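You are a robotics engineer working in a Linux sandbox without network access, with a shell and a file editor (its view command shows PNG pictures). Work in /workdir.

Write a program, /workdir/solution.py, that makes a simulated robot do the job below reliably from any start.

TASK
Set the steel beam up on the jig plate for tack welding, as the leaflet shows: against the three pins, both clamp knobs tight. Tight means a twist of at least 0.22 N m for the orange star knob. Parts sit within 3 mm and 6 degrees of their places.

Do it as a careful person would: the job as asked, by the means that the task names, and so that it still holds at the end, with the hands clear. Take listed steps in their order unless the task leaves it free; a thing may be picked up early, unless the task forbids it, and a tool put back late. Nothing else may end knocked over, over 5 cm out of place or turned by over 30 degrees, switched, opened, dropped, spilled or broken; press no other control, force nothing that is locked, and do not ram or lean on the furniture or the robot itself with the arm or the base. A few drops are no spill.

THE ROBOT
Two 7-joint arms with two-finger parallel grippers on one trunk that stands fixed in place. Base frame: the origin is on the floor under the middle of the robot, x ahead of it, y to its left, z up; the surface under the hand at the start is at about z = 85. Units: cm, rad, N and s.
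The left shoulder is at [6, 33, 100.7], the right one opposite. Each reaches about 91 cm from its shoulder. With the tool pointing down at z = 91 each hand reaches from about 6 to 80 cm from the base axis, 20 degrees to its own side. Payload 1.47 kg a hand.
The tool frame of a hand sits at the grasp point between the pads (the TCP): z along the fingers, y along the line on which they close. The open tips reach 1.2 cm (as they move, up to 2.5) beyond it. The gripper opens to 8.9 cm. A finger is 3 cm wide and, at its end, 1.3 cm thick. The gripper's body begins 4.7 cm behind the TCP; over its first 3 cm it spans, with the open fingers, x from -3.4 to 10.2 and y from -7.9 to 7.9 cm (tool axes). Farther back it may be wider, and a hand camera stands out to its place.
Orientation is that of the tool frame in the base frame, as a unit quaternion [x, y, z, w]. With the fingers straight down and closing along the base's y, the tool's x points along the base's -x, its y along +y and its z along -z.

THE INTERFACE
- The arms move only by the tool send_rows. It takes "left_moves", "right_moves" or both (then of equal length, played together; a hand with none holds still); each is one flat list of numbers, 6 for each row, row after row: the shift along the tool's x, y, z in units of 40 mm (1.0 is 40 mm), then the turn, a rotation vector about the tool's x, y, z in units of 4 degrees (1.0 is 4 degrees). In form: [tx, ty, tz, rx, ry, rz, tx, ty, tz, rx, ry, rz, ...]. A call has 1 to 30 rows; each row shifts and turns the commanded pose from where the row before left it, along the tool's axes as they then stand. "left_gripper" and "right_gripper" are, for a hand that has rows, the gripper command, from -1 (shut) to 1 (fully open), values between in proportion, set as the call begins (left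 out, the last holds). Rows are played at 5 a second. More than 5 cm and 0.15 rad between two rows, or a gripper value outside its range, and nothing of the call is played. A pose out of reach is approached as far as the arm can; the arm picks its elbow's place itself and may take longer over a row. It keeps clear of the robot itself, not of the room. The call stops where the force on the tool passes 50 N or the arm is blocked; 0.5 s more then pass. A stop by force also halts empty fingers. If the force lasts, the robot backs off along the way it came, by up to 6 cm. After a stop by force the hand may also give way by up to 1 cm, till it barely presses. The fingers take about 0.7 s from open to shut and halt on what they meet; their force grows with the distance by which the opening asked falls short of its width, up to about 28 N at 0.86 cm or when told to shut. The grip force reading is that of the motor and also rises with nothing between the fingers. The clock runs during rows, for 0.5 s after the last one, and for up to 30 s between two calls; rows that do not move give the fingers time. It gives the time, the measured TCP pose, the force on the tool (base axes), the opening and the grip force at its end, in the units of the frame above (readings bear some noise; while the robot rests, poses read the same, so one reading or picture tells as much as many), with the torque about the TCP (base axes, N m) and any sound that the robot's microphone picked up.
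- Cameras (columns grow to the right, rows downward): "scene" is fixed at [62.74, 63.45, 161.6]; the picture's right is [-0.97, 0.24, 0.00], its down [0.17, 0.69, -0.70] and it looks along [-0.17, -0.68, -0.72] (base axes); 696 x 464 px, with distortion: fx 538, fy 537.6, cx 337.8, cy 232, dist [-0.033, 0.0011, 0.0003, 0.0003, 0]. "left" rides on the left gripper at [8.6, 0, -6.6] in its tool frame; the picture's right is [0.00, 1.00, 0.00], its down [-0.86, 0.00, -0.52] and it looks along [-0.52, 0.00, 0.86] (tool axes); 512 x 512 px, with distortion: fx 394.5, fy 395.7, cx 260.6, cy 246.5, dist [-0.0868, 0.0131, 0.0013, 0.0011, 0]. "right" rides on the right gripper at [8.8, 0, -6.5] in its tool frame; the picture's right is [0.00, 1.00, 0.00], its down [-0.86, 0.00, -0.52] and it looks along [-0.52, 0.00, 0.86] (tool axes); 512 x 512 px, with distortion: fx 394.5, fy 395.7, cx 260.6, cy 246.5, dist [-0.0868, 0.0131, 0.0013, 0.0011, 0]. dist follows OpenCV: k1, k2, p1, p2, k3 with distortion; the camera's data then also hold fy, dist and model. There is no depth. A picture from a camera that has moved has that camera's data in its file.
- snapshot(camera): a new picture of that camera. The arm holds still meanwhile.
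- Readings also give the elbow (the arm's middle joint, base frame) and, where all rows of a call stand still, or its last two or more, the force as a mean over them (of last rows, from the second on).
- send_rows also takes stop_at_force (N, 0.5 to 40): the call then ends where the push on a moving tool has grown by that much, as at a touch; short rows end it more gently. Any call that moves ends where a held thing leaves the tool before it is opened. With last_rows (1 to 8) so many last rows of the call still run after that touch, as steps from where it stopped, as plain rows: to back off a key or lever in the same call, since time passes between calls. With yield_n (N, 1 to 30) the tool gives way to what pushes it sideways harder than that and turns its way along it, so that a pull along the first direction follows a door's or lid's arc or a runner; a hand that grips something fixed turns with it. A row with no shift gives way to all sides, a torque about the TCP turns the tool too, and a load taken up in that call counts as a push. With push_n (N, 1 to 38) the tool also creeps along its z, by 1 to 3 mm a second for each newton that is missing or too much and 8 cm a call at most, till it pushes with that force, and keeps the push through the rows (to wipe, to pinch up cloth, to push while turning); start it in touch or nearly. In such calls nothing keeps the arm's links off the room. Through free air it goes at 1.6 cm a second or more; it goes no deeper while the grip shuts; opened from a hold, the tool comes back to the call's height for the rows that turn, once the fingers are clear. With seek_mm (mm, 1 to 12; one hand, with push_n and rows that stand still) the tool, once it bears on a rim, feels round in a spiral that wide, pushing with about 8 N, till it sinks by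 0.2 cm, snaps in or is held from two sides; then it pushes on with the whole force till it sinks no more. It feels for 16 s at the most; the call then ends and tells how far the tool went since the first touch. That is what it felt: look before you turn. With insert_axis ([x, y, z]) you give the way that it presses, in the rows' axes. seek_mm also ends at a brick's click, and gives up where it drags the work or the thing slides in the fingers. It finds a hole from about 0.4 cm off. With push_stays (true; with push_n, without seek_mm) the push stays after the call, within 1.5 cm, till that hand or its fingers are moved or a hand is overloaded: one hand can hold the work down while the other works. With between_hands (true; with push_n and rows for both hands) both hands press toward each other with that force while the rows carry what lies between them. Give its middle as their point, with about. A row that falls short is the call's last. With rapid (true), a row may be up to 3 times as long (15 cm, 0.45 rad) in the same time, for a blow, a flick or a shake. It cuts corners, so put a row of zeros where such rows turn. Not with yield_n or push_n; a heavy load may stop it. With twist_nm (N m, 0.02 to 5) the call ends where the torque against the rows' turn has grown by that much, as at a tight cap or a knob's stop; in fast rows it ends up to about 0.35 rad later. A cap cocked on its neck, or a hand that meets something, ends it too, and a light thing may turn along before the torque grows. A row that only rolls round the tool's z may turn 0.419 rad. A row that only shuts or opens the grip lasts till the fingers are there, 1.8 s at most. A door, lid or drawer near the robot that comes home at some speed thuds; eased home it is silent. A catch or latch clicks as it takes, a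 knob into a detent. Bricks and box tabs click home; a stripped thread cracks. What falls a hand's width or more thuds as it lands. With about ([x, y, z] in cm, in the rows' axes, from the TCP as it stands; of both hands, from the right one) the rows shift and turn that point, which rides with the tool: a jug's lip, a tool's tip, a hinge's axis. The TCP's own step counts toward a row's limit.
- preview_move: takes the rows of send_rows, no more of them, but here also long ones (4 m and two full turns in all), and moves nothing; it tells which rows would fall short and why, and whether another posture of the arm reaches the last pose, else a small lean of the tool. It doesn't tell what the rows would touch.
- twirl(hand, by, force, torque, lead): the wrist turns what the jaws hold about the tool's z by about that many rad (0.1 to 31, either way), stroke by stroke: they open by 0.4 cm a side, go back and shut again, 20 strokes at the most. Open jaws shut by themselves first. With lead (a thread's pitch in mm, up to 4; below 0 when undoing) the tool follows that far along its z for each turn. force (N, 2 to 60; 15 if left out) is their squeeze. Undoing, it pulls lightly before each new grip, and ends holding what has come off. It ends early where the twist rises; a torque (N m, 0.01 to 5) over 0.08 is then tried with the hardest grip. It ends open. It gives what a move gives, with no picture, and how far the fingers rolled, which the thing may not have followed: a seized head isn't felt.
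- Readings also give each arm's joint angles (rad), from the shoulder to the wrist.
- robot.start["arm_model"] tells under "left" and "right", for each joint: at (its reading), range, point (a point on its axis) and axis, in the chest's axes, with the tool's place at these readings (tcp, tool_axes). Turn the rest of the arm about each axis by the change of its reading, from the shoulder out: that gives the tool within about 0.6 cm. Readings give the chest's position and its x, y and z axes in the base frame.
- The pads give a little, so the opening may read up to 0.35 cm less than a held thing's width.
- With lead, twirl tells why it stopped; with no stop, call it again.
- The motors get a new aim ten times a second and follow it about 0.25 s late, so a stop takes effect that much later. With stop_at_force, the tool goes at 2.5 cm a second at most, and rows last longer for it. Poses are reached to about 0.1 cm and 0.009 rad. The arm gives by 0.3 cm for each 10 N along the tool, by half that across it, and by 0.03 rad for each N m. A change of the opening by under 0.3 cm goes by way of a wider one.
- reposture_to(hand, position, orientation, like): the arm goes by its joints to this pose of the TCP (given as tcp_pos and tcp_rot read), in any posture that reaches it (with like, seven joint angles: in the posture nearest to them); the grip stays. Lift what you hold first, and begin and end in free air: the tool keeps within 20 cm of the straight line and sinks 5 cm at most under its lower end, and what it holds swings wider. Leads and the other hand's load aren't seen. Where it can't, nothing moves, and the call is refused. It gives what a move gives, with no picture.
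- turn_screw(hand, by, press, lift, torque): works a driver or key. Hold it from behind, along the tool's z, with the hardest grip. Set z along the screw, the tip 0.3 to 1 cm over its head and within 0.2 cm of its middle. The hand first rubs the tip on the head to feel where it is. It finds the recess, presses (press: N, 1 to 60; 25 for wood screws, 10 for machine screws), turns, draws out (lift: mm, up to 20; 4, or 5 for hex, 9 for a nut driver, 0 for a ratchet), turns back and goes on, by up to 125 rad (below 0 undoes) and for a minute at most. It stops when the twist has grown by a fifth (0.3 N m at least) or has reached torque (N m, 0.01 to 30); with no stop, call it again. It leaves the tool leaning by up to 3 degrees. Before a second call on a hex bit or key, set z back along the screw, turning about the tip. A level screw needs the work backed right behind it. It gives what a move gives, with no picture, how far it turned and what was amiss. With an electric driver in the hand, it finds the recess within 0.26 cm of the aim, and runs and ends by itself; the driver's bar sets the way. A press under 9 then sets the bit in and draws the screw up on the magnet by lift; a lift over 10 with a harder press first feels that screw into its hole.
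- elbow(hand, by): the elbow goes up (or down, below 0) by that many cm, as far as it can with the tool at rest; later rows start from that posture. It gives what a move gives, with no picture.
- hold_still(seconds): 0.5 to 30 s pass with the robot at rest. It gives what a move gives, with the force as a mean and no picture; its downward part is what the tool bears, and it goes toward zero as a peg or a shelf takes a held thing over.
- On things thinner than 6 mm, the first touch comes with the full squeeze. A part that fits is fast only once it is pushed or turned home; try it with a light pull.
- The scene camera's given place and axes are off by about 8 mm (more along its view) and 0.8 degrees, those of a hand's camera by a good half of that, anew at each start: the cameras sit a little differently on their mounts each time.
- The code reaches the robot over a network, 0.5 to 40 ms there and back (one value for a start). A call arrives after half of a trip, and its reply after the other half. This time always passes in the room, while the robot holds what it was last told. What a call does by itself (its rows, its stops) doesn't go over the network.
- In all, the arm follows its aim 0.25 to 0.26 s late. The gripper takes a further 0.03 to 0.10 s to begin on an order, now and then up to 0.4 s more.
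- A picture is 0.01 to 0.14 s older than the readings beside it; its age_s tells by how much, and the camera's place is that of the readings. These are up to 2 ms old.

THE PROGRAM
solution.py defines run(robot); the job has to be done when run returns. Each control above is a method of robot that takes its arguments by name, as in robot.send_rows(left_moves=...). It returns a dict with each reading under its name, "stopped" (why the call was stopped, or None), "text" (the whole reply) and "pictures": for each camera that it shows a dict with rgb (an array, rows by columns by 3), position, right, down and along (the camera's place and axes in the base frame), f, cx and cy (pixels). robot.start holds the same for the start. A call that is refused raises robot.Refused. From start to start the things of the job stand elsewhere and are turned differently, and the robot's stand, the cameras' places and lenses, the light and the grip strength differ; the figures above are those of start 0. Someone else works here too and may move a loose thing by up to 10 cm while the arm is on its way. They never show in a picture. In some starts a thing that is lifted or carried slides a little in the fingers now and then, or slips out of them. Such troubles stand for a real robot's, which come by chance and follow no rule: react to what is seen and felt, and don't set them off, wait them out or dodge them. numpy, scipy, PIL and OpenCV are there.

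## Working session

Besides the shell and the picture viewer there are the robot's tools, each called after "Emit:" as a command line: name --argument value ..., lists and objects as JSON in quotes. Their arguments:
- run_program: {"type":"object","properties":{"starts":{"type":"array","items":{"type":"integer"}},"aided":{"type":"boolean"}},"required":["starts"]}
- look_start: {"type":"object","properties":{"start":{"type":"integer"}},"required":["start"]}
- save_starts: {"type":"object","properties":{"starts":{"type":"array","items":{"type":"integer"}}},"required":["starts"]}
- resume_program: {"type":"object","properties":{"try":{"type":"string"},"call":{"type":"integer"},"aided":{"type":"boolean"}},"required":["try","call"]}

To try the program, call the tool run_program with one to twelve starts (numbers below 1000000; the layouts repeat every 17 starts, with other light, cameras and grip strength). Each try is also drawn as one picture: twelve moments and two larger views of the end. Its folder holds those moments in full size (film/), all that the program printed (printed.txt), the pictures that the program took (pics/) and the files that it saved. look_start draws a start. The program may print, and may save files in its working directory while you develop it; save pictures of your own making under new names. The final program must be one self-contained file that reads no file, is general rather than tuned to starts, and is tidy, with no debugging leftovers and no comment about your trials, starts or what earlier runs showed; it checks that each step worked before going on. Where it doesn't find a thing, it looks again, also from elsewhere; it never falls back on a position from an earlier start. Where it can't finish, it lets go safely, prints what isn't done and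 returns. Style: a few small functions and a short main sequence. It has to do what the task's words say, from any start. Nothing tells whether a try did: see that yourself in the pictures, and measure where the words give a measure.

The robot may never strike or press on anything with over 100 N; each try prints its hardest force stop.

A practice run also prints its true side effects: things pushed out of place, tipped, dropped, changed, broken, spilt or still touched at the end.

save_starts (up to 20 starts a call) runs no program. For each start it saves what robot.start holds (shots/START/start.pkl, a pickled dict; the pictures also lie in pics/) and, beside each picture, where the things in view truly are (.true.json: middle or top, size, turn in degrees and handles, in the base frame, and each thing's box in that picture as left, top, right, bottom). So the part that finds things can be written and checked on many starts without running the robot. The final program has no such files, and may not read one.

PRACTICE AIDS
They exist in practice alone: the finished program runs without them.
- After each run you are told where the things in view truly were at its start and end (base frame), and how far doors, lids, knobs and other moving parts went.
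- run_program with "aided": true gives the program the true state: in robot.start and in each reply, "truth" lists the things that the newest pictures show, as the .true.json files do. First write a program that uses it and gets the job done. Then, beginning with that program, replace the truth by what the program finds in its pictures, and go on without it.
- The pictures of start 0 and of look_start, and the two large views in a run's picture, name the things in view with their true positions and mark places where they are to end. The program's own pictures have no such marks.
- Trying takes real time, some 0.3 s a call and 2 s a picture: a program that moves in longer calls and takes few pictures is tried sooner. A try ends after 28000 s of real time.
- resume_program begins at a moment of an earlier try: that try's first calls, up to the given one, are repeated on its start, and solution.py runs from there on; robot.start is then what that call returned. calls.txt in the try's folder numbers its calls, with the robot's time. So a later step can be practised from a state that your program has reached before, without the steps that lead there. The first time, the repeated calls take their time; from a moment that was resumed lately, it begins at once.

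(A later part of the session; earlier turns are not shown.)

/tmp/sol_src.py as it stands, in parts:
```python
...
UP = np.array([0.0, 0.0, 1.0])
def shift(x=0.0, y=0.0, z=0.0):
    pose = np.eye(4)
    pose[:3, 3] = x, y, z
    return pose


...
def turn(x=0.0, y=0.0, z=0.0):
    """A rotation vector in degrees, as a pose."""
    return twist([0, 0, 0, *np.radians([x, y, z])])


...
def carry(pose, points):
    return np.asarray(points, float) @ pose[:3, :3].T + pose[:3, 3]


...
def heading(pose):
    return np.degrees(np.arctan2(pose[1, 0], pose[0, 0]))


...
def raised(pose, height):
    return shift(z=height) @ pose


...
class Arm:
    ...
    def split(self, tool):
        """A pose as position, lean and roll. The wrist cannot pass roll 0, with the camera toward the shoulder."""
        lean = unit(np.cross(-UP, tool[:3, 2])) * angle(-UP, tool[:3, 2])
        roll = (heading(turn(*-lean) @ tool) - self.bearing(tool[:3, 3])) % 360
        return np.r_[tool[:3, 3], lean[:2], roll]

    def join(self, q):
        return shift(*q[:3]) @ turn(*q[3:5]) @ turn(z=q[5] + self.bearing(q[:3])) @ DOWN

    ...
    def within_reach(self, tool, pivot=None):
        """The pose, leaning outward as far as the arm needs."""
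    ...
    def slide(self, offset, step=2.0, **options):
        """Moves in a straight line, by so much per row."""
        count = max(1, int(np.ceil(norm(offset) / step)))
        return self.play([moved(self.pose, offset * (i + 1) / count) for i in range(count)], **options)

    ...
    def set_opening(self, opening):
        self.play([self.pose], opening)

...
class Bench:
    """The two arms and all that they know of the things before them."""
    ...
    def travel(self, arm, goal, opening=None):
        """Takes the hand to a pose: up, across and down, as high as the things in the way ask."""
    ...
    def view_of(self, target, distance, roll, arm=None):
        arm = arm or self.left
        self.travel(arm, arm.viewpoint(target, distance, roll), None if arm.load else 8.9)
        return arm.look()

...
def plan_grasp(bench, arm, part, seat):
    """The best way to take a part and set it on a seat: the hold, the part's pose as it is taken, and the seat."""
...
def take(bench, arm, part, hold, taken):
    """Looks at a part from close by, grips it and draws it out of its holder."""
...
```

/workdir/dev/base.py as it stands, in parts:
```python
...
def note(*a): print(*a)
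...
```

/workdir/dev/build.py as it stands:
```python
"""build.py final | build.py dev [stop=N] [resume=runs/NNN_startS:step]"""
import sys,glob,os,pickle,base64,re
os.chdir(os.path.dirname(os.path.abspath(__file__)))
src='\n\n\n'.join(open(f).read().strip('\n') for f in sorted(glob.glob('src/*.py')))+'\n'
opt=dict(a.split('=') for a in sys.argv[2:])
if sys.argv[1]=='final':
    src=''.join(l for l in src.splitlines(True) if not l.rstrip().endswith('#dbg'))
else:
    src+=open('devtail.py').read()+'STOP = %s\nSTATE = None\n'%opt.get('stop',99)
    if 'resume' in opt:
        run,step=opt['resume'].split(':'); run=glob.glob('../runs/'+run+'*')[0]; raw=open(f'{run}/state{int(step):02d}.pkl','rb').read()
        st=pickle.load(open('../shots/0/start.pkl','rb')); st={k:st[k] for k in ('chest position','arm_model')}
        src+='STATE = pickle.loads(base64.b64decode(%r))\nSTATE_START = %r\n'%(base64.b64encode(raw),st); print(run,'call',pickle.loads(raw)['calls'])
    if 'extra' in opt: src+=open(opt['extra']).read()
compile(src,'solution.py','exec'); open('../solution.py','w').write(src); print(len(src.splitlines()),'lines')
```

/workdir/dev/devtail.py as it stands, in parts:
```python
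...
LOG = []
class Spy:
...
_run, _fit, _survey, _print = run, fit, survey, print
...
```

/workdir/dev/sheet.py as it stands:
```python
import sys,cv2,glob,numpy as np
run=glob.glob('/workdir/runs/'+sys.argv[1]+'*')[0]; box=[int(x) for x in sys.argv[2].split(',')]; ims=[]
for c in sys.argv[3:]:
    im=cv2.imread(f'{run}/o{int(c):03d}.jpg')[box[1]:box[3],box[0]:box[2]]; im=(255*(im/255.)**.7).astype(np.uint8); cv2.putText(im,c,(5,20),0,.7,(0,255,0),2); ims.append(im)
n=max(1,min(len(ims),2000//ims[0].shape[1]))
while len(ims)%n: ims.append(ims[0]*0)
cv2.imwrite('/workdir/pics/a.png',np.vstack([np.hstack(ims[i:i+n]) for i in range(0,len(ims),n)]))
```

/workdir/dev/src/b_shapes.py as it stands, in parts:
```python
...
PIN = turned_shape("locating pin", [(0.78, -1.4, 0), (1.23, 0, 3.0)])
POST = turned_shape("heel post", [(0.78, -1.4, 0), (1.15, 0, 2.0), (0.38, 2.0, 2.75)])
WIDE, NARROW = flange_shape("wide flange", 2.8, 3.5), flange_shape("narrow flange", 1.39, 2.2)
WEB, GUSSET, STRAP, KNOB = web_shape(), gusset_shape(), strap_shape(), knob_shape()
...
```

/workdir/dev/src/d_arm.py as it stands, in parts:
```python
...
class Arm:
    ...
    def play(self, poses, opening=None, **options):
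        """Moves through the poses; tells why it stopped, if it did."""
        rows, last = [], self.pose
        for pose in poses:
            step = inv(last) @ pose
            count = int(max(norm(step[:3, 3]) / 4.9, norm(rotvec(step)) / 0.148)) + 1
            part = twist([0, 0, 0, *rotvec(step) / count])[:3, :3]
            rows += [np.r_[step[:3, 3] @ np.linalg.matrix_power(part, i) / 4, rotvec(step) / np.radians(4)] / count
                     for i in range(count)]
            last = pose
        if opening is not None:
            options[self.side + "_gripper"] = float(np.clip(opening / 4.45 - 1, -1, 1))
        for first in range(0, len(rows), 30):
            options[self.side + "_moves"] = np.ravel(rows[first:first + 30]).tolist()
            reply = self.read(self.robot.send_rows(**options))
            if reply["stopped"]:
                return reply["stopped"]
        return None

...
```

```bash
cd /workdir/dev; ./lg 011_start15 '=== step 9' '=== step 10' | cut -c1-260;  grep -A400 '=== step 11' ../runs/011_start15/log.txt | grep -v snapshot | sed 's/ J\[[^]]*\]//; s/send_rows //; s/^ *//' | cut -c1-420 | head -70
```

```text
=== step 9 clamp strap call 160 t 259.10 cpu 26.67
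plan clamp strap 0.22 ([ 41.49  -6.14  90.38  -0.     0.   182.62] [ 71.9   27.04  90.88  -0.     0.   139.84])
travel 0 9
#161 t261.7 n9 {'g': -0.24} p[41.73, -6.21, 94.65] F[-0.6, 0.7, -0.5] T[-0.01, 0.0, 0.03] w3.37 e128 
take clamp strap [-0. -0.  0.] 0.71
#163 t264.3 n9 {'stop_at_force': 8} p[41.3, -6.15, 90.45] F[0.3, -0.1, 0.1] T[0.0, 0.0, -0.02] w3.37 e127 
#164 t265.0 n1 {} p[41.43, -6.09, 90.46] F[0.0, 0.2, 0.6] T[0.0, -0.04, 0.01] w3.37 e127 
#165 t265.9 n1 {'g': -1.0} p[41.44, -6.08, 90.46] F[-0.5, 1.9, 2.9] T[0.17, 0.11, -0.02] w2.21 e127 
gripped [-0.08  0.01 -0.08] 2.21 [-0.5  1.9  2.9]
#166 t267.4 n4 {'stop_at_force': 25} p[41.34, -6.14, 92.34] F[0.7, 1.2, -1.8] T[-0.01, 0.02, -0.03] w2.21 e127 
travel 4 23
#167 t272.8 n23 {} p[71.99, 27.14, 94.0] F[0.1, -0.4, -1.5] T[0.0, 0.02, 0.02] w2.21 e117 
follow jig plate [-0.05 -0.    0.  ] 0.21 0.84
follow wide flange [-0.05  0.05  0.  ] -0.69 0.33
load [-0.03  0.08 -0.05] [0.01 0.46 0.13] px 4.14 0.35 0.83
#169 t273.8 n1 {} p[71.84, 27.1, 93.37] F[0.7, -0.4, -1.4] T[0.01, -0.03, 0.01] w2.21 e117 
#170 t274.5 n1 {} p[71.91, 27.12, 92.98] F[0.2, 0.0, -1.8] T[0.01, -0.01, -0.01] w2.21 e117 
lined up [0.04 0.   0.46] [ 0.    0.15 -0.06]
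#171 t277.9 n13 {'stop_at_force': 7} p[71.88, 27.07, 90.98] F[0.4, 0.7, -1.3] T[-0.04, -0.05, 0.02] w2.21 e117 stopped in row 13 (left hand): touch
press [ 0.02 -0.07  0.07] [ 0.4  0.7 -1.3] True
#172 t278.9 n1 {'g': -0.24} p[71.87, 27.05, 90.99] F[0.3, -0.2, 0.8] T[-0.01, -0.01, 0.0] w3.34 e117 
#173 t280.2 n4 {} p[71.89, 27.13, 93.9] F[0.4, -0.1, -0.3] T[-0.01, 0.01, -0.01] w3.34 e117 
confirm clamp strap [0.03 0.09 0.03] [ 0.8  -0.03 -0.34] 0.75
=== step 10 clamp strap call 174 t 280.20 cpu 27.73
=== step 11 star knob call 190 t 304.80 cpu 28.94
plan star knob 0.08 ([ 35.95   2.24  90.14  -0.     0.   150.31] [ 72.51  26.51  93.04  -0.     0.   170.52])
travel 2 13
#191 t308.4 n13 {'left_gripper': -0.011235955056179692} p[35.87, 2.35, 94.94] F[-1.0, -0.6, 1.0] T[-0.03, -0.01, 0.03] w4.42 e130 
take star knob [-0.06 -0.    0.  ] 0.76
#193 t311.2 n10 {'stop_at_force': 8} p[36.09, 2.16, 90.21] F[-0.9, -1.5, 0.0] T[0.03, 0.0, 0.0] w4.42 e130 
#194 t312.0 n1 {} p[35.96, 2.14, 90.22] F[-0.4, -0.2, -0.8] T[0.02, -0.01, 0.0] w4.42 e130 
#195 t312.7 n1 {} p[35.82, 2.21, 90.11] F[-0.1, -0.3, -0.5] T[-0.02, 0.01, 0.02] w4.42 e130 
#196 t313.8 n1 {'left_gripper': -1.0} p[35.82, 2.21, 90.12] F[-0.2, -0.1, -1.4] T[-0.03, 0.02, -0.05] w3.39 e130 
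gripped [0.   0.08 0.03] 3.39 [-0.2 -0.1 -1.4]
#197 t315.2 n4 {'stop_at_force': 25} p[35.82, 2.28, 92.08] F[0.7, -0.1, -0.6] T[-0.01, -0.04, 0.0] w3.39 e130 
travel 2 21
#198 t320.0 n21 {} p[72.61, 26.4, 95.09] F[0.1, 0.3, -0.3] T[0.0, 0.04, 0.0] w3.39 e117 
follow jig plate [ 0.03 -0.13  0.  ] 0.16 0.69
follow wide flange [0.1  0.04 0.  ] 0.47 0.56
load [-0.06  0.06  0.05] [ 0.01 -0.06  0.  ] px 2.08 0.18 0.35
#200 t321.3 n1 {} p[72.46, 26.38, 94.38] F[-0.3, 0.2, 1.4] T[0.01, 0.0, -0.01] w3.39 e116 
#201 t322.0 n1 {} p[72.54, 26.36, 94.15] F[0.7, 0.2, -0.3] T[0.0, 0.05, 0.0] w3.39 e116 
lined up [-0.01 -0.02  0.54] [0.06 0.45 0.06]
#202 t323.9 n9 {'stop_at_force': 7} p[72.56, 26.51, 93.74] F[-1.8, 2.2, 0.8] T[-0.07, 0.0, -0.05] w3.39 e116 stopped in row 7 (left hand): touch
press [0.01 0.13 0.73] [-1.8  2.2  0.8] True
#203 t389.8 twirl n0 {'hand': 'left', 'by': 31, 'force': 25, 'torque': 0.35, 'lead': 1.25} p[72.46, 26.52, 93.34] F[0.7, 0.8, 0.2] T[-0.02, -0.01, -0.01] w4.90 e118 fingers rolled: 18.151 | strokes: 7
twirl time_s: 389.8
left_elbow: [30.57, 33.02, 117.94]
]
right_gripper_width: 8.92
right_gripper_force: 0.1
right_joint angles: [0.271, -1.011, -0.363, 2.171, -0.326, 1.929, -1.922]
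right_elbow: [-14.69, -40.72, 120.44]
chest position: [-0.0, -0.02, 100.69]
chest axes: [[1.0, 0.0, 0.0], [0.0, 1.0, 0.0], [0.0, 0.0, 1.0]]
fingers rolled: 18.151
strokes: 7 None [72.46 26.52 93.34]
#204 t452.5 twirl n0 {'hand': 'left', 'by': 31, 'force': 25, 'torque': 0.35, 'lead': 1.25} p[72.56, 26.59, 93.1] F[-0.5, -0.4, -0.3] T[-0.01, -0.01, 0.0] w4.92 e117 fingers rolled: 16.057 | strokes: 6
twirl time_s: 452.5
left_elbow: [30.51, 34.14, 117.27]
]
right_gripper_width: 8.92
right_gripper_force: 0.0
right_joint angles: [0.271, -1.011, -0.363, 2.171, -0.326, 1.929, -1.922]
right_elbow: [-14.69, -40.72, 120.44]
chest position: [-0.0, -0.02, 100.69]
chest axes: [[1.0, 0.0, 0.0], [0.0, 1.0, 0.0], [0.0, 0.0, 1.0]]
fingers rolled: 16.057
strokes: 6 None [72.56 26.59 93.1 ]
#205 t487.5 twirl n0 {'hand': 'left', 'by': 31, 'force': 25, 'torque': 0.35, 'lead': 1.25} p[72.48, 26.51, 93.12] F[0.5, -0.4, 0.9] T[-0.03, 0.03, 0.0] w4.92 e118 fingers rolled: 3.194 | strokes: 4 | stopped: the twist at the wrist rose to the torque asked for
twirl time_s: 487.5
left_elbow: [30.17, 30.2, 118.24]
oint angles: [0.271, -1.011, -0.363, 2.171, -0.326, 1.929, -1.922]
right_elbow: [-14.69, -40.72, 120.44]
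chest position: [-0.0, -0.02, 100.69]
chest axes: [[1.0, 0.0, 0.0], [0.0, 1.0, 0.0], [0.0, 0.0, 1.0]]
fingers rolled: 3.194
strokes: 4
stopped: the twist at the wrist rose to the torque asked for the twist at the wrist rose to the torque asked for [72.48 26.51 93.12]
#206 t488.4 n1 {'left_gripper': -0.011235955056179692} p[72.48, 26.51, 93.12] F[0.5, 0.2, -0.1] T[0.01, 0.0, 0.02] w4.45 e118 
#207 t489.7 n4 {} p[72.52, 26.48, 96.44] F[0.5, 0.2, -0.9] T[0.02, -0.01, 0.01] w4.45 e118 
confirm star knob [0.04 0.05 0.02] [-0.03 -0.63  1.37] 0.64
=== step 12 star knob call 208 t 489.70 cpu 30.42
plan star knob 0.15 ([ 31.13  -2.58  90.14  -0.     0.   160.  ] [ 65.47  19.3   93.04  -0.     0.   178.08])
travel 0 13
#209 t493.4 n13 {'left_gripper': -0.011235955056179692} p[31.21, -2.59, 94.92] F[0.9, 0.4, 0.5] T[-0.01, -0.03, 0.0] w4.45 e131 
take star knob [-0.07 -0.03  0.  ] 0.74
#211 t496.2 n10 {'stop_at_force': 8} p[30.83, -2.68, 90.24] F[0.3, 0.8, -0.1] T[0.0, 0.0, 0.04] w4.45 e130 
#212 t496.9 n1 {} p[31.13, -2.55, 90.12] F[-0.8, -0.5, 0.1] T[0.04, -0.04, 0.0] w4.45 e130 
#213 t498.3 n1 {'left_gripper': -1.0} p[31.17, -2.58, 90.21] F[0.0, 0.2, 0.6] T[-0.01, -0.02, -0.02] w3.37 e130 
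gripped [-0.04 -0.09  0.02] 3.37 [0.  0.2 0.6]
#214 t499.7 n4 {'stop_at_force': 25} p[31.08, -2.52, 92.2] F[0.1, 0.5, -0.4] T[0.01, 0.0, 0.01] w3.37 e130 
travel 2 20
#215 t504.4 n20 {} p[65.47, 19.19, 95.0] F[0.4, 0.0, -1.5] T[0.02, 0.01, 0.0] w3.37 e124 
```

View /workdir/runs/011_start15/film.png

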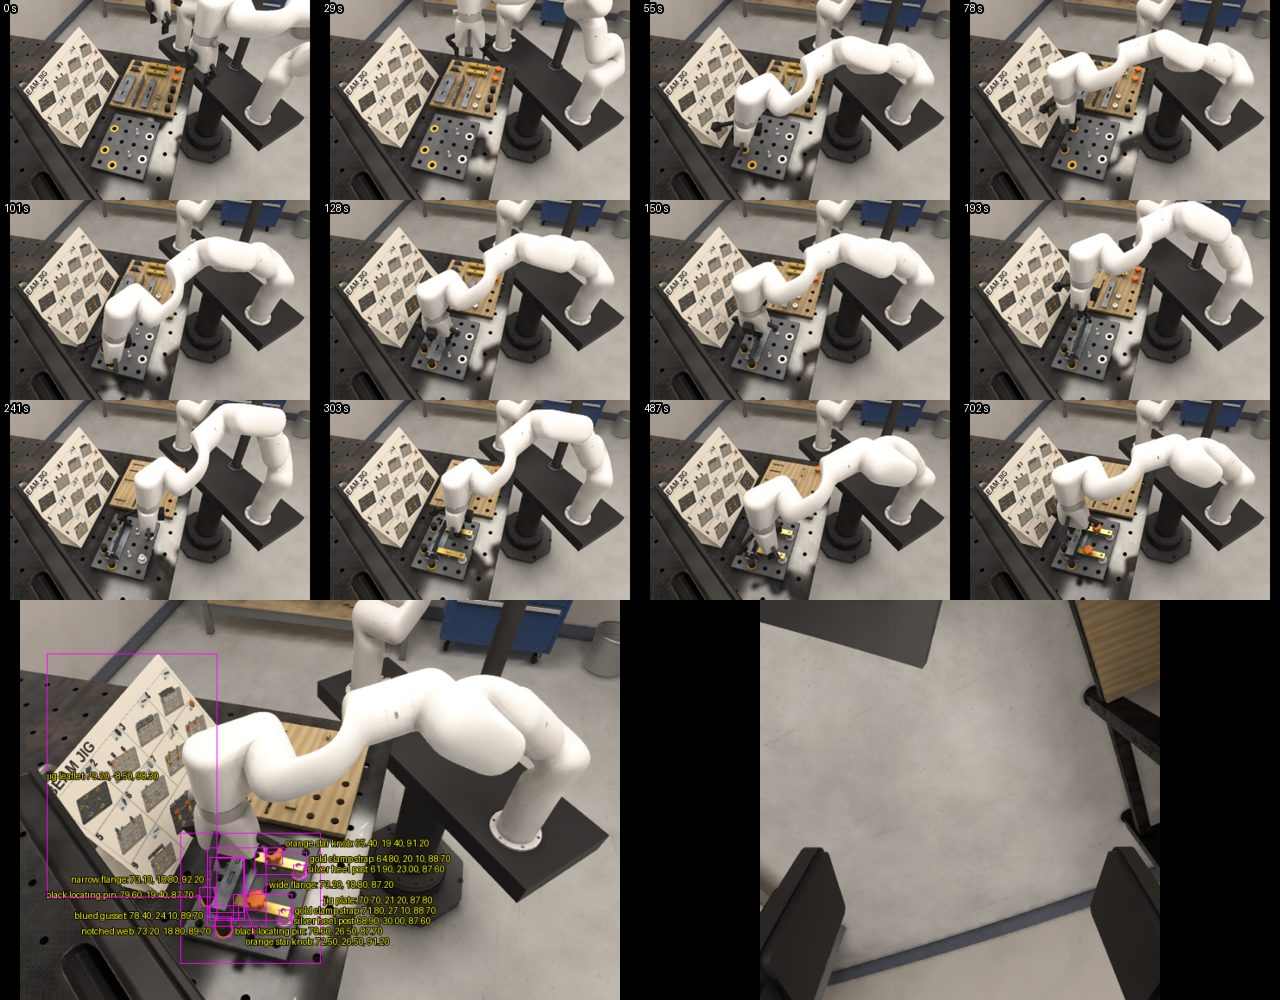

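```bash
cd /workdir/dev; ./lg 011_start0 | head -30 | cut -c1-250 | grep -v '^found\|File\|~~\|^ '; echo; ./lg 011_start12 | grep -v '^found\|File\|~~\|^ ' | tail -32; echo;  ./lg 011_start15 | grep  '^confirm\|^load\|^follow wide'
```

```text
find_big jig plate [66.88 10.25 87.2 ] -134.64 0.98
calibrate [67.18 10.63 86.9 ] -134.37 [-0.26  0.12  0.5 ] [-0.46  0.46 -0.22] (0.98 0.94 0.97)
feel 86.90 [-1.2  0.  -0.6] [ 63.66  14.16  89.35   0.32  -0.06 265.11]
calibrate [67.18 10.63 86.9 ] -134.93 [-0.14  0.12  0.49] [-0.49 -0.02  0.61] (0.97 0.94 0.97 0.97)
find_big parts board [ 44.22 -12.38  87.03] 45.00 0.92
line -20.00 0.75 -19.70
line 17.60 0.77 17.40
holders ((0.14 0.13 0.09 0.17 0.12 0.18 0.12 0.19 0.09 0.12 0.06 0.13 0.12 0.13) (0.83 0.85 0.86 0.77 0.15 0.76 0.62 0.83 0.59 0.59 0.83 0.76 0.09 0.62))
anywhere ((star knob 0.62) (star knob 0.60) (star knob 0.34) (star knob 0.33) (star knob 0.30) (star knob 0.29) (heel post 0.27) (heel post 0.27))
Traceback (most recent call last):

follow jig plate [-0.06 -0.04  0.  ] -0.16 0.84
load [-0.1 -0.   0.2] [-0.    2.43 -0.  ] px 2.04 0.35 0.54
lined up [-0.03 -0.02  0.23] [-0.41 -0.02  0.05]
press [-0.   -0.02  0.1 ] [0.8 0.7 0.7] True
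confirm locating pin [0.   0.01 0.01] [0.19 0.7  0.  ] 0.86
=== step 3 wide flange call 63 t 115.60 cpu 25.13
plan wide flange 0.69 ([59.44 -4.9  90.1   0.    0.   80.49] [69.1  23.95 89.1   0.    0.   51.03])
take wide flange [-0.02  0.04  0.  ] 0.90
gripped [ 0.03 -0.08  0.07] 5.58 [0.6 1.1 2. ]
follow jig plate [0.01 0.03 0.  ] -0.08 0.83
load [0.03 0.02 0.06] [ 0.01  0.   -0.09] px 2.03 0.46 0.80
lined up [-0.02 -0.01  0.62] [-0.   -0.   -0.22]
press [-0.54 -0.08  0.08] [ 0.7  0.1 -4.3] True
slide [0.32 3.54 0.15] [-1.1  0.1 -4.9] True
slide [-0.11  3.53  0.12] [-1.5 -0.6 -2.8] True
confirm wide flange [-0.01  0.04 -0.05] [0.24 0.71 0.3 ] 0.93
=== step 4 web call 79 t 140.50 cpu 25.99
plan web 0.19 ([54.63 -0.12 90.27  0.    0.   79.39] [69.1  23.98 91.77  0.    0.   50.93])
take web [-0.06  0.02  0.  ] 0.78
gripped [-0.01  0.03 -0.04] 0.60 [ 0.9 -1.1  0.2]
follow jig plate [ 0.02 -0.06  0.  ] 0.13 0.75
follow wide flange [ 0.03 -0.06  0.  ] 0.44 0.88
load [-0.05 -0.    0.02] [ 0.14 -0.19 -0.08] px 1.09 0.58 0.70
lined up [ 0.04 -0.06  0.22] [-0.17 -0.19  0.21]
press [-0.02 -0.05  0.29] [-0.6  0.8 -3.3] True
seek [-0.97 -0.26 -0.06] [ 1.3 -2.7  4.1]
press [-0.97 -0.25 -0.07] [-0.1 -2.2 10.4] False
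confirm web [ 0.09 -0.15 -0.02] [-2.51 -0.37  0.4 ] 0.32
Traceback (most recent call last):
<run_path>.Trouble: the web does not sit in its place

end t 174.90 calls 98 real 278.13 cpu 27.01

load [-0.11  0.02  0.09] [-0.01 -1.21  0.  ] px 1.34 0.32 0.74
confirm locating pin [ 0.04  0.   -0.01] [0.13 0.51 0.  ] 0.86
load [-0.13  0.03  0.13] [-0.03  2.05 -0.  ] px 1.43 0.25 0.52
confirm locating pin [-0.02  0.04 -0.04] [0.04 0.86 0.  ] 0.86
load [-0.18  0.04  0.11] [-0.02 -1.44  0.  ] px 2.35 0.20 0.67
confirm locating pin [-0.02  0.01 -0.01] [-0.07  0.54  0.  ] 0.83
load [ 0.05  0.   -0.02] [ 0.01  0.03 -0.22] px 2.72 0.59 0.76
confirm wide flange [-0.03 -0.04 -0.07] [0.27 0.44 0.07] 0.84
follow wide flange [0.01 0.02 0.  ] 0.20 0.80
load [-0.02  0.02 -0.03] [ 0.07 -0.11 -0.04] px 1.29 0.50 0.68
confirm web [ 0.02 -0.01 -0.04] [0.19 0.04 0.03] 0.83
follow wide flange [ 0.04 -0.04  0.  ] 0.02 0.82
load [-0.01  0.01  0.06] [0.01 0.6  0.03] px 0.70 0.50 0.62
confirm gusset [-0.01  0.02 -0.02] [ 0.13  0.16 -0.41] 0.85
follow wide flange [-0.03 -0.03  0.  ] 0.09 0.81
load [-0.05  0.03  0.  ] [-0.05  1.51  0.08] px 1.56 0.44 0.66
confirm gusset [ 0.13  0.05 -0.02] [ 1.18 -0.17 -0.31] 0.81
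follow wide flange [ 0.13 -0.03  0.  ] 0.42 0.86
load [-0.15  0.04  0.08] [-0.   -1.22 -0.  ] px 2.22 0.33 0.59
confirm heel post [-0.01  0.01 -0.02] [ 0.11 -0.17 -0.  ] 0.69
follow wide flange [ 0.01 -0.08  0.  ] -1.34 0.45
load [-0.17  0.04  0.08] [-0.02 -1.58 -0.  ] px 2.20 0.40 0.63
confirm heel post [ 0.   -0.02 -0.02] [ 0.25  0.03 -0.  ] 0.73
follow wide flange [-0.05  0.05  0.  ] -0.69 0.33
load [-0.03  0.08 -0.05] [0.01 0.46 0.13] px 4.14 0.35 0.83
confirm clamp strap [0.03 0.09 0.03] [ 0.8  -0.03 -0.34] 0.75
follow wide flange [-0.14  0.01  0.  ] 1.03 0.61
load [ 0.01  0.06 -0.05] [ 0.01  0.45 -0.06] px 2.40 0.46 0.86
confirm clamp strap [ 0.01 -0.01 -0.14] [-0.33  0.87 -0.  ] 0.75
follow wide flange [0.1  0.04 0.  ] 0.47 0.56
load [-0.06  0.06  0.05] [ 0.01 -0.06  0.  ] px 2.08 0.18 0.35
confirm star knob [0.04 0.05 0.02] [-0.03 -0.63  1.37] 0.64
follow wide flange [-0.08 -0.07  0.  ] -0.25 0.42
load [-0.1   0.05  0.14] [ 0.01 -0.11  0.  ] px 2.25 0.17 0.39
confirm star knob [0.04 0.1  0.04] [ 1.84 -0.47  8.09] 0.51
follow wide flange [ 0.02 -0.03  0.  ] -0.03 0.68
load [-0.01  0.04  0.02] [ 0.    0.24 -0.07] px 1.80 0.55 0.75
confirm narrow flange [0.09 0.04 0.09] [ 0.01 -1.24 -0.36] 0.62
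```

```bash
cd /workdir/dev; ./lg 011_start12 '=== step 4' 'Trace' 330; python sheet.py 011_start12 0,0,1024,1024 $(ls ../runs/011_start12/o*.jpg | tail -2 | sed 's/.*o0*\([0-9]*\).jpg/\1/')
```

```text
=== step 4 web call 79 t 140.50 cpu 25.99
plan web 0.19 ([54.63 -0.12 90.27  0.    0.   79.39] [69.1  23.98 91.77  0.    0.   50.93])
travel 2 13
#80 t143.9 n13 {'g': -0.59} p[54.47, 0.13, 96.38] F[-0.4, -0.1, -0.1] T[-0.01, 0.02, -0.02] w1.78 e125 
take web [-0.06  0.02  0.  ] 0.78
#82 t147.2 n12 {'stop_at_force': 8} p[54.72, -0.38, 90.21] F[0.3, 0.0, 0.1] T[-0.02, 0.0, -0.01] w1.78 e124 
#83 t148.1 n1 {} p[54.56, -0.07, 90.31] F[0.8, 0.2, 0.6] T[0.02, 0.06, 0.01] w1.78 e124 
#84 t149.2 n1 {'g': -1.0} p[54.55, -0.13, 90.36] F[0.9, -1.1, 0.2] T[-0.05, -0.01, -0.03] w0.60 e124 
gripped [-0.01  0.03 -0.04] 0.60 [ 0.9 -1.1  0.2]
#85 t150.6 n4 {'stop_at_force': 25} p[54.46, -0.04, 92.11] F[-0.3, -0.1, -3.3] T[-0.01, -0.01, 0.0] w0.60 e124 
travel 4 17
#86 t154.6 n17 {} p[69.09, 24.05, 93.61] F[-0.2, -0.5, -3.7] T[0.05, 0.01, 0.0] w0.60 e120 
follow jig plate [ 0.02 -0.06  0.  ] 0.13 0.75
follow wide flange [ 0.03 -0.06  0.  ] 0.44 0.88
load [-0.05 -0.    0.02] [ 0.14 -0.19 -0.08] px 1.09 0.58 0.70
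#88 t155.7 n1 {} p[69.25, 23.9, 93.22] F[-0.2, -0.1, -4.0] T[0.02, 0.01, -0.02] w0.60 e120 
#89 t156.5 n1 {} p[69.08, 23.96, 92.91] F[0.1, -0.4, -2.7] T[0.01, -0.04, -0.03] w0.60 e121 
#90 t157.2 n1 {} p[69.08, 23.85, 92.53] F[0.2, 0.0, -4.1] T[0.01, -0.01, 0.04] w0.60 e121 
#91 t158.1 n1 {} p[69.18, 23.99, 92.54] F[-0.2, -0.4, -3.1] T[-0.01, 0.0, -0.01] w0.60 e120 
#92 t158.8 n1 {} p[69.17, 23.88, 92.53] F[0.0, 0.6, -3.4] T[-0.01, 0.0, 0.01] w0.60 e121 
lined up [ 0.04 -0.06  0.22] [-0.17 -0.19  0.21]
#93 t160.5 n7 {'stop_at_force': 7} p[69.14, 23.88, 92.1] F[-0.6, 0.8, -3.3] T[0.02, 0.06, -0.1] w0.60 e120 stopped in row 5 (left hand): touch
press [-0.02 -0.05  0.29] [-0.6  0.8 -3.3] True
#94 t170.4 n3 {'push_n': 10, 'seek_mm': 4, 'insert_axis': [-0.00, -0.00, 0.99]} p[68.13, 23.67, 91.75] F[1.3, -2.7, 4.1] T[-0.04, -0.2, 0.03] w0.60 e121 the left tool went since the first touch: [-1.03, -0.19, -0.04]
seek [-0.97 -0.26 -0.06] [ 1.3 -2.7  4.1]
#95 t171.5 n3 {'stop_at_force': 7} p[68.13, 23.67, 91.74] F[-0.1, -2.2, 10.4] T[0.0, -0.1, 0.08] w0.60 e121 
press [-0.97 -0.25 -0.07] [-0.1 -2.2 10.4] False
#96 t173.3 n1 {'g': -0.59} p[68.13, 23.66, 91.76] F[0.5, 0.3, 0.5] T[0.0, 0.0, 0.02] w1.80 e121 
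#97 t174.9 n5 {} p[68.11, 23.92, 95.36] F[-0.1, -0.3, 0.0] T[0.02, -0.03, -0.04] w1.80 e122 
confirm web [ 0.09 -0.15 -0.02] [-2.51 -0.37  0.4 ] 0.32
Traceback (most recent call last):
```

View /workdir/pics/a.png

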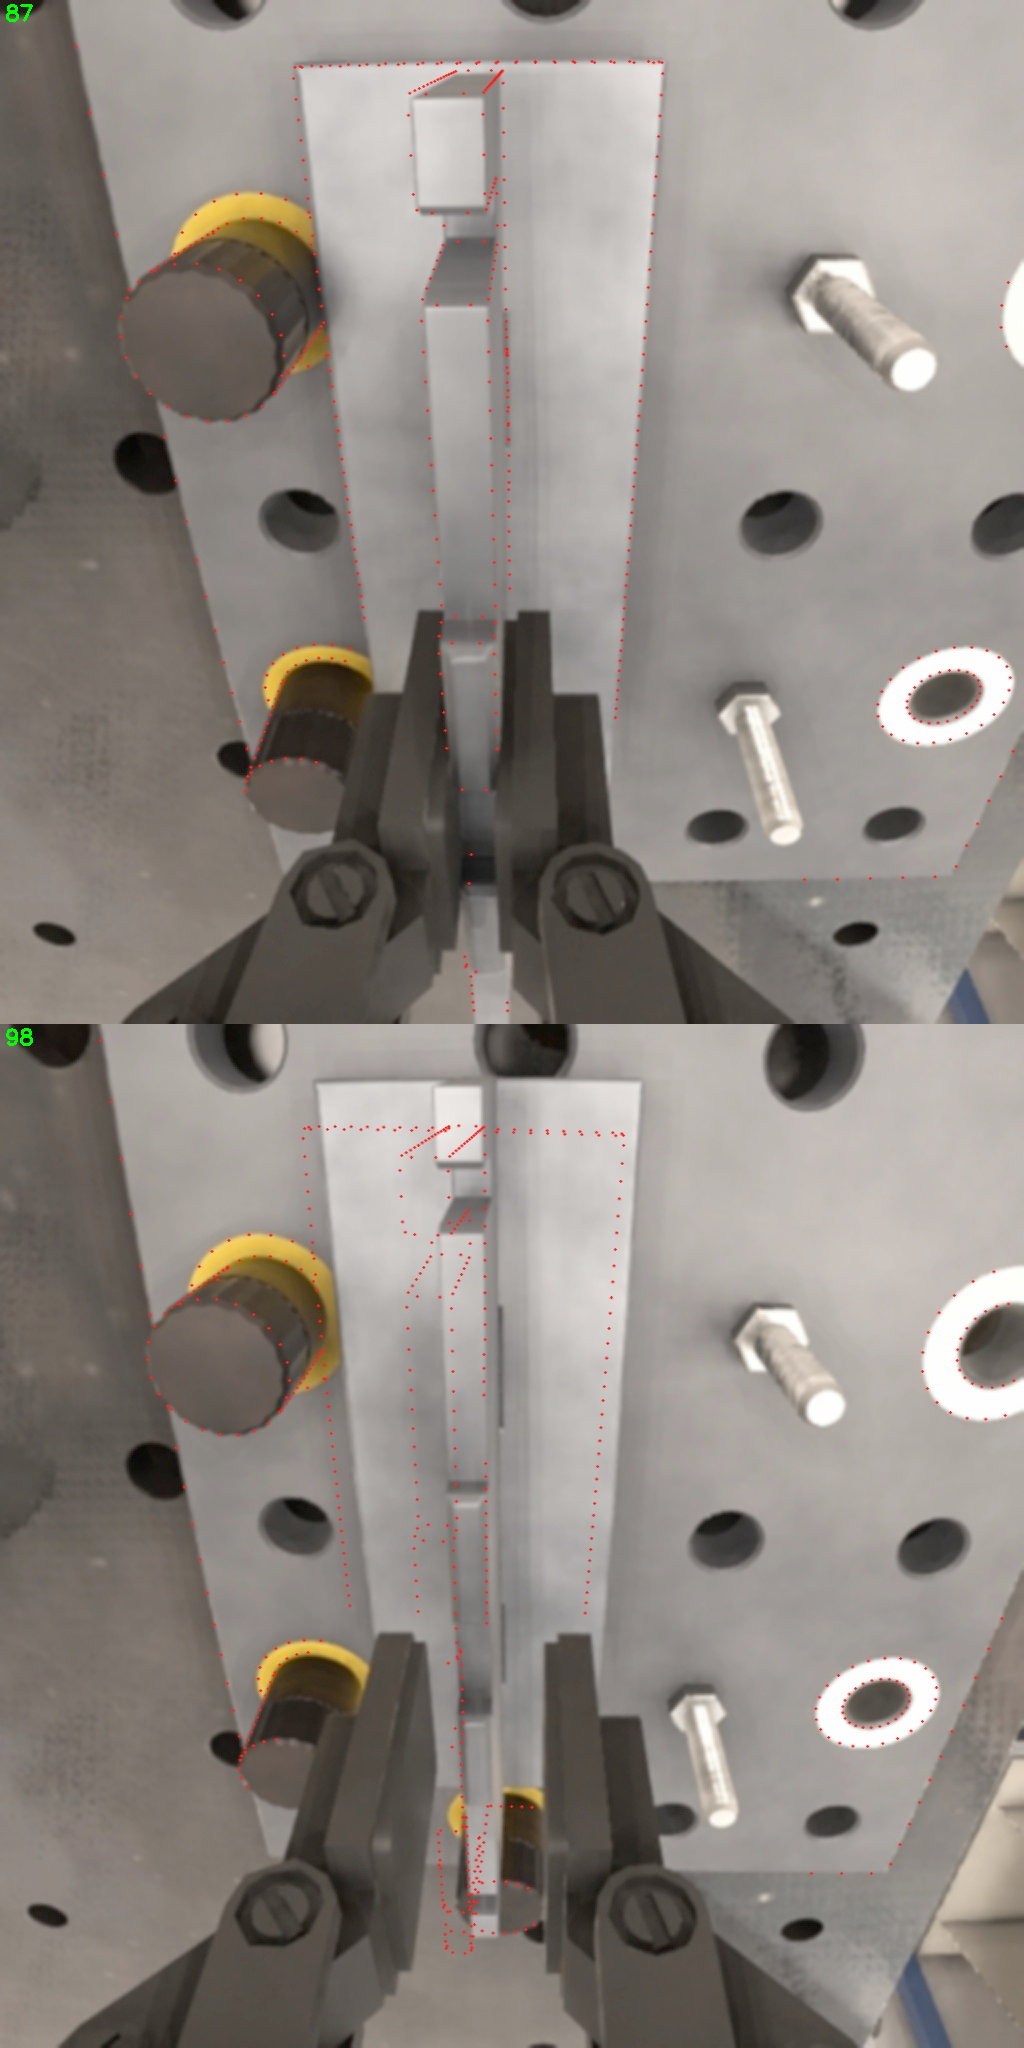

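```bash
cd /workdir/dev; cat > x5.py <<'EOF'

def run(robot):
    global SPY
    SPY = Spy(robot); t0 = time.time(); bench = Bench(SPY); arm = bench.left
    try:
        try: _survey(bench)
        except Trouble as e: note(str(e))
        rng = np.random.default_rng(int(1000 * abs(robot.start['left_tcp_pos'][0] + bench.plate.pose[0, 3])))
        cases = []
        for shape, at in ((PIN, (-5, 7.5, 0)), (WIDE, (0, 3.5, 0)), (WEB, (0, 3.5, .6)), (GUSSET, (7.35, 3.5, 4)), (POST, (5, -7.5, 0)), (STRAP, (5, -2.5, 2)), (KNOB, (5, -2.5, 3)), (NARROW, (0, 3.5, 5)), (PIN, (5, 7.5, 0))):
            try:
                loose = [p for p in bench.parts if p.shape is shape]
                if not loose: continue
                part = min(loose, key=lambda p: norm(p.centre - arm.shoulder))
                plan = plan_grasp(bench, arm, part, raised(part.pose, 6))
                if not plan: continue
                take(bench, arm, part, plan[0], plan[1])
                goal = carry(bench.plate.pose, at); f = rng.uniform(.15, .95)
                p = part.pose[:3, 3] * (1 - f) + goal * f
                pose = shift(p[0], p[1], max(92.3 - shape.foot, goal[2] + 2)) @ turn(z=heading(part.pose) + rng.uniform(-50, 50))
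                tool = pose @ inv(arm.hold)
                if not 20 < arm.split(tool)[5] < 340: tool = shift(*tool[:3, 3]) @ shift(*-arm.pose[:3, 3]) @ arm.pose
                bench.travel(arm, arm.within_reach(tool))
                centre, held = part.centre, part.pose; arm.load = None; bench.parts.remove(part)
                arm.set_opening(8.9)
                target = np.r_[centre[:2], 87]
                calls = []
                for roll in (60, 140, 220, 300)[::1 if arm.split(arm.pose)[5] < 180 else -1]:
                    v = bench.view_of(target, 30, roll); calls.append((SPY.calls, v.tool, v.opening))
                truth = SPY.last.get('truth')
                SPY.snapshot(camera='scene')
                pack = lambda t: t and (t.shape.name, t.pose, t.fitted, t.shape.corners)
                cases.append(dict(shape=shape.name, held=held, calls=calls, scene=SPY.calls, truth=truth, truth2=SPY.last.get('truth'), mounts=[arm.mount, bench.right.mount], parts=[pack(t) for t in bench.parts], **{k: pack(getattr(bench, k)) for k in ('plate', 'board', 'top', 'leaflet')}))
                note('dropped', shape.name, centre, [c[0] for c in calls])
            except Trouble as e:
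                note('trouble', str(e)); arm.load = None
                if part in bench.parts: bench.parts.remove(part)
                arm.set_opening(max(arm.opening + 1, 2)); arm.slide(6 * UP)
            pickle.dump(cases, open('cases.pkl', 'wb'))
    except Exception: note(traceback.format_exc())
    note('end t', SPY.t, 'calls', SPY.calls, 'real', time.time() - t0, 'cpu', time.process_time()); _print(LOG[-1])
    open('log.txt', 'w').write('\n'.join(LOG) + '\n')
EOF
python build.py dev extra=x5.py
```

```text
1352 lines
```

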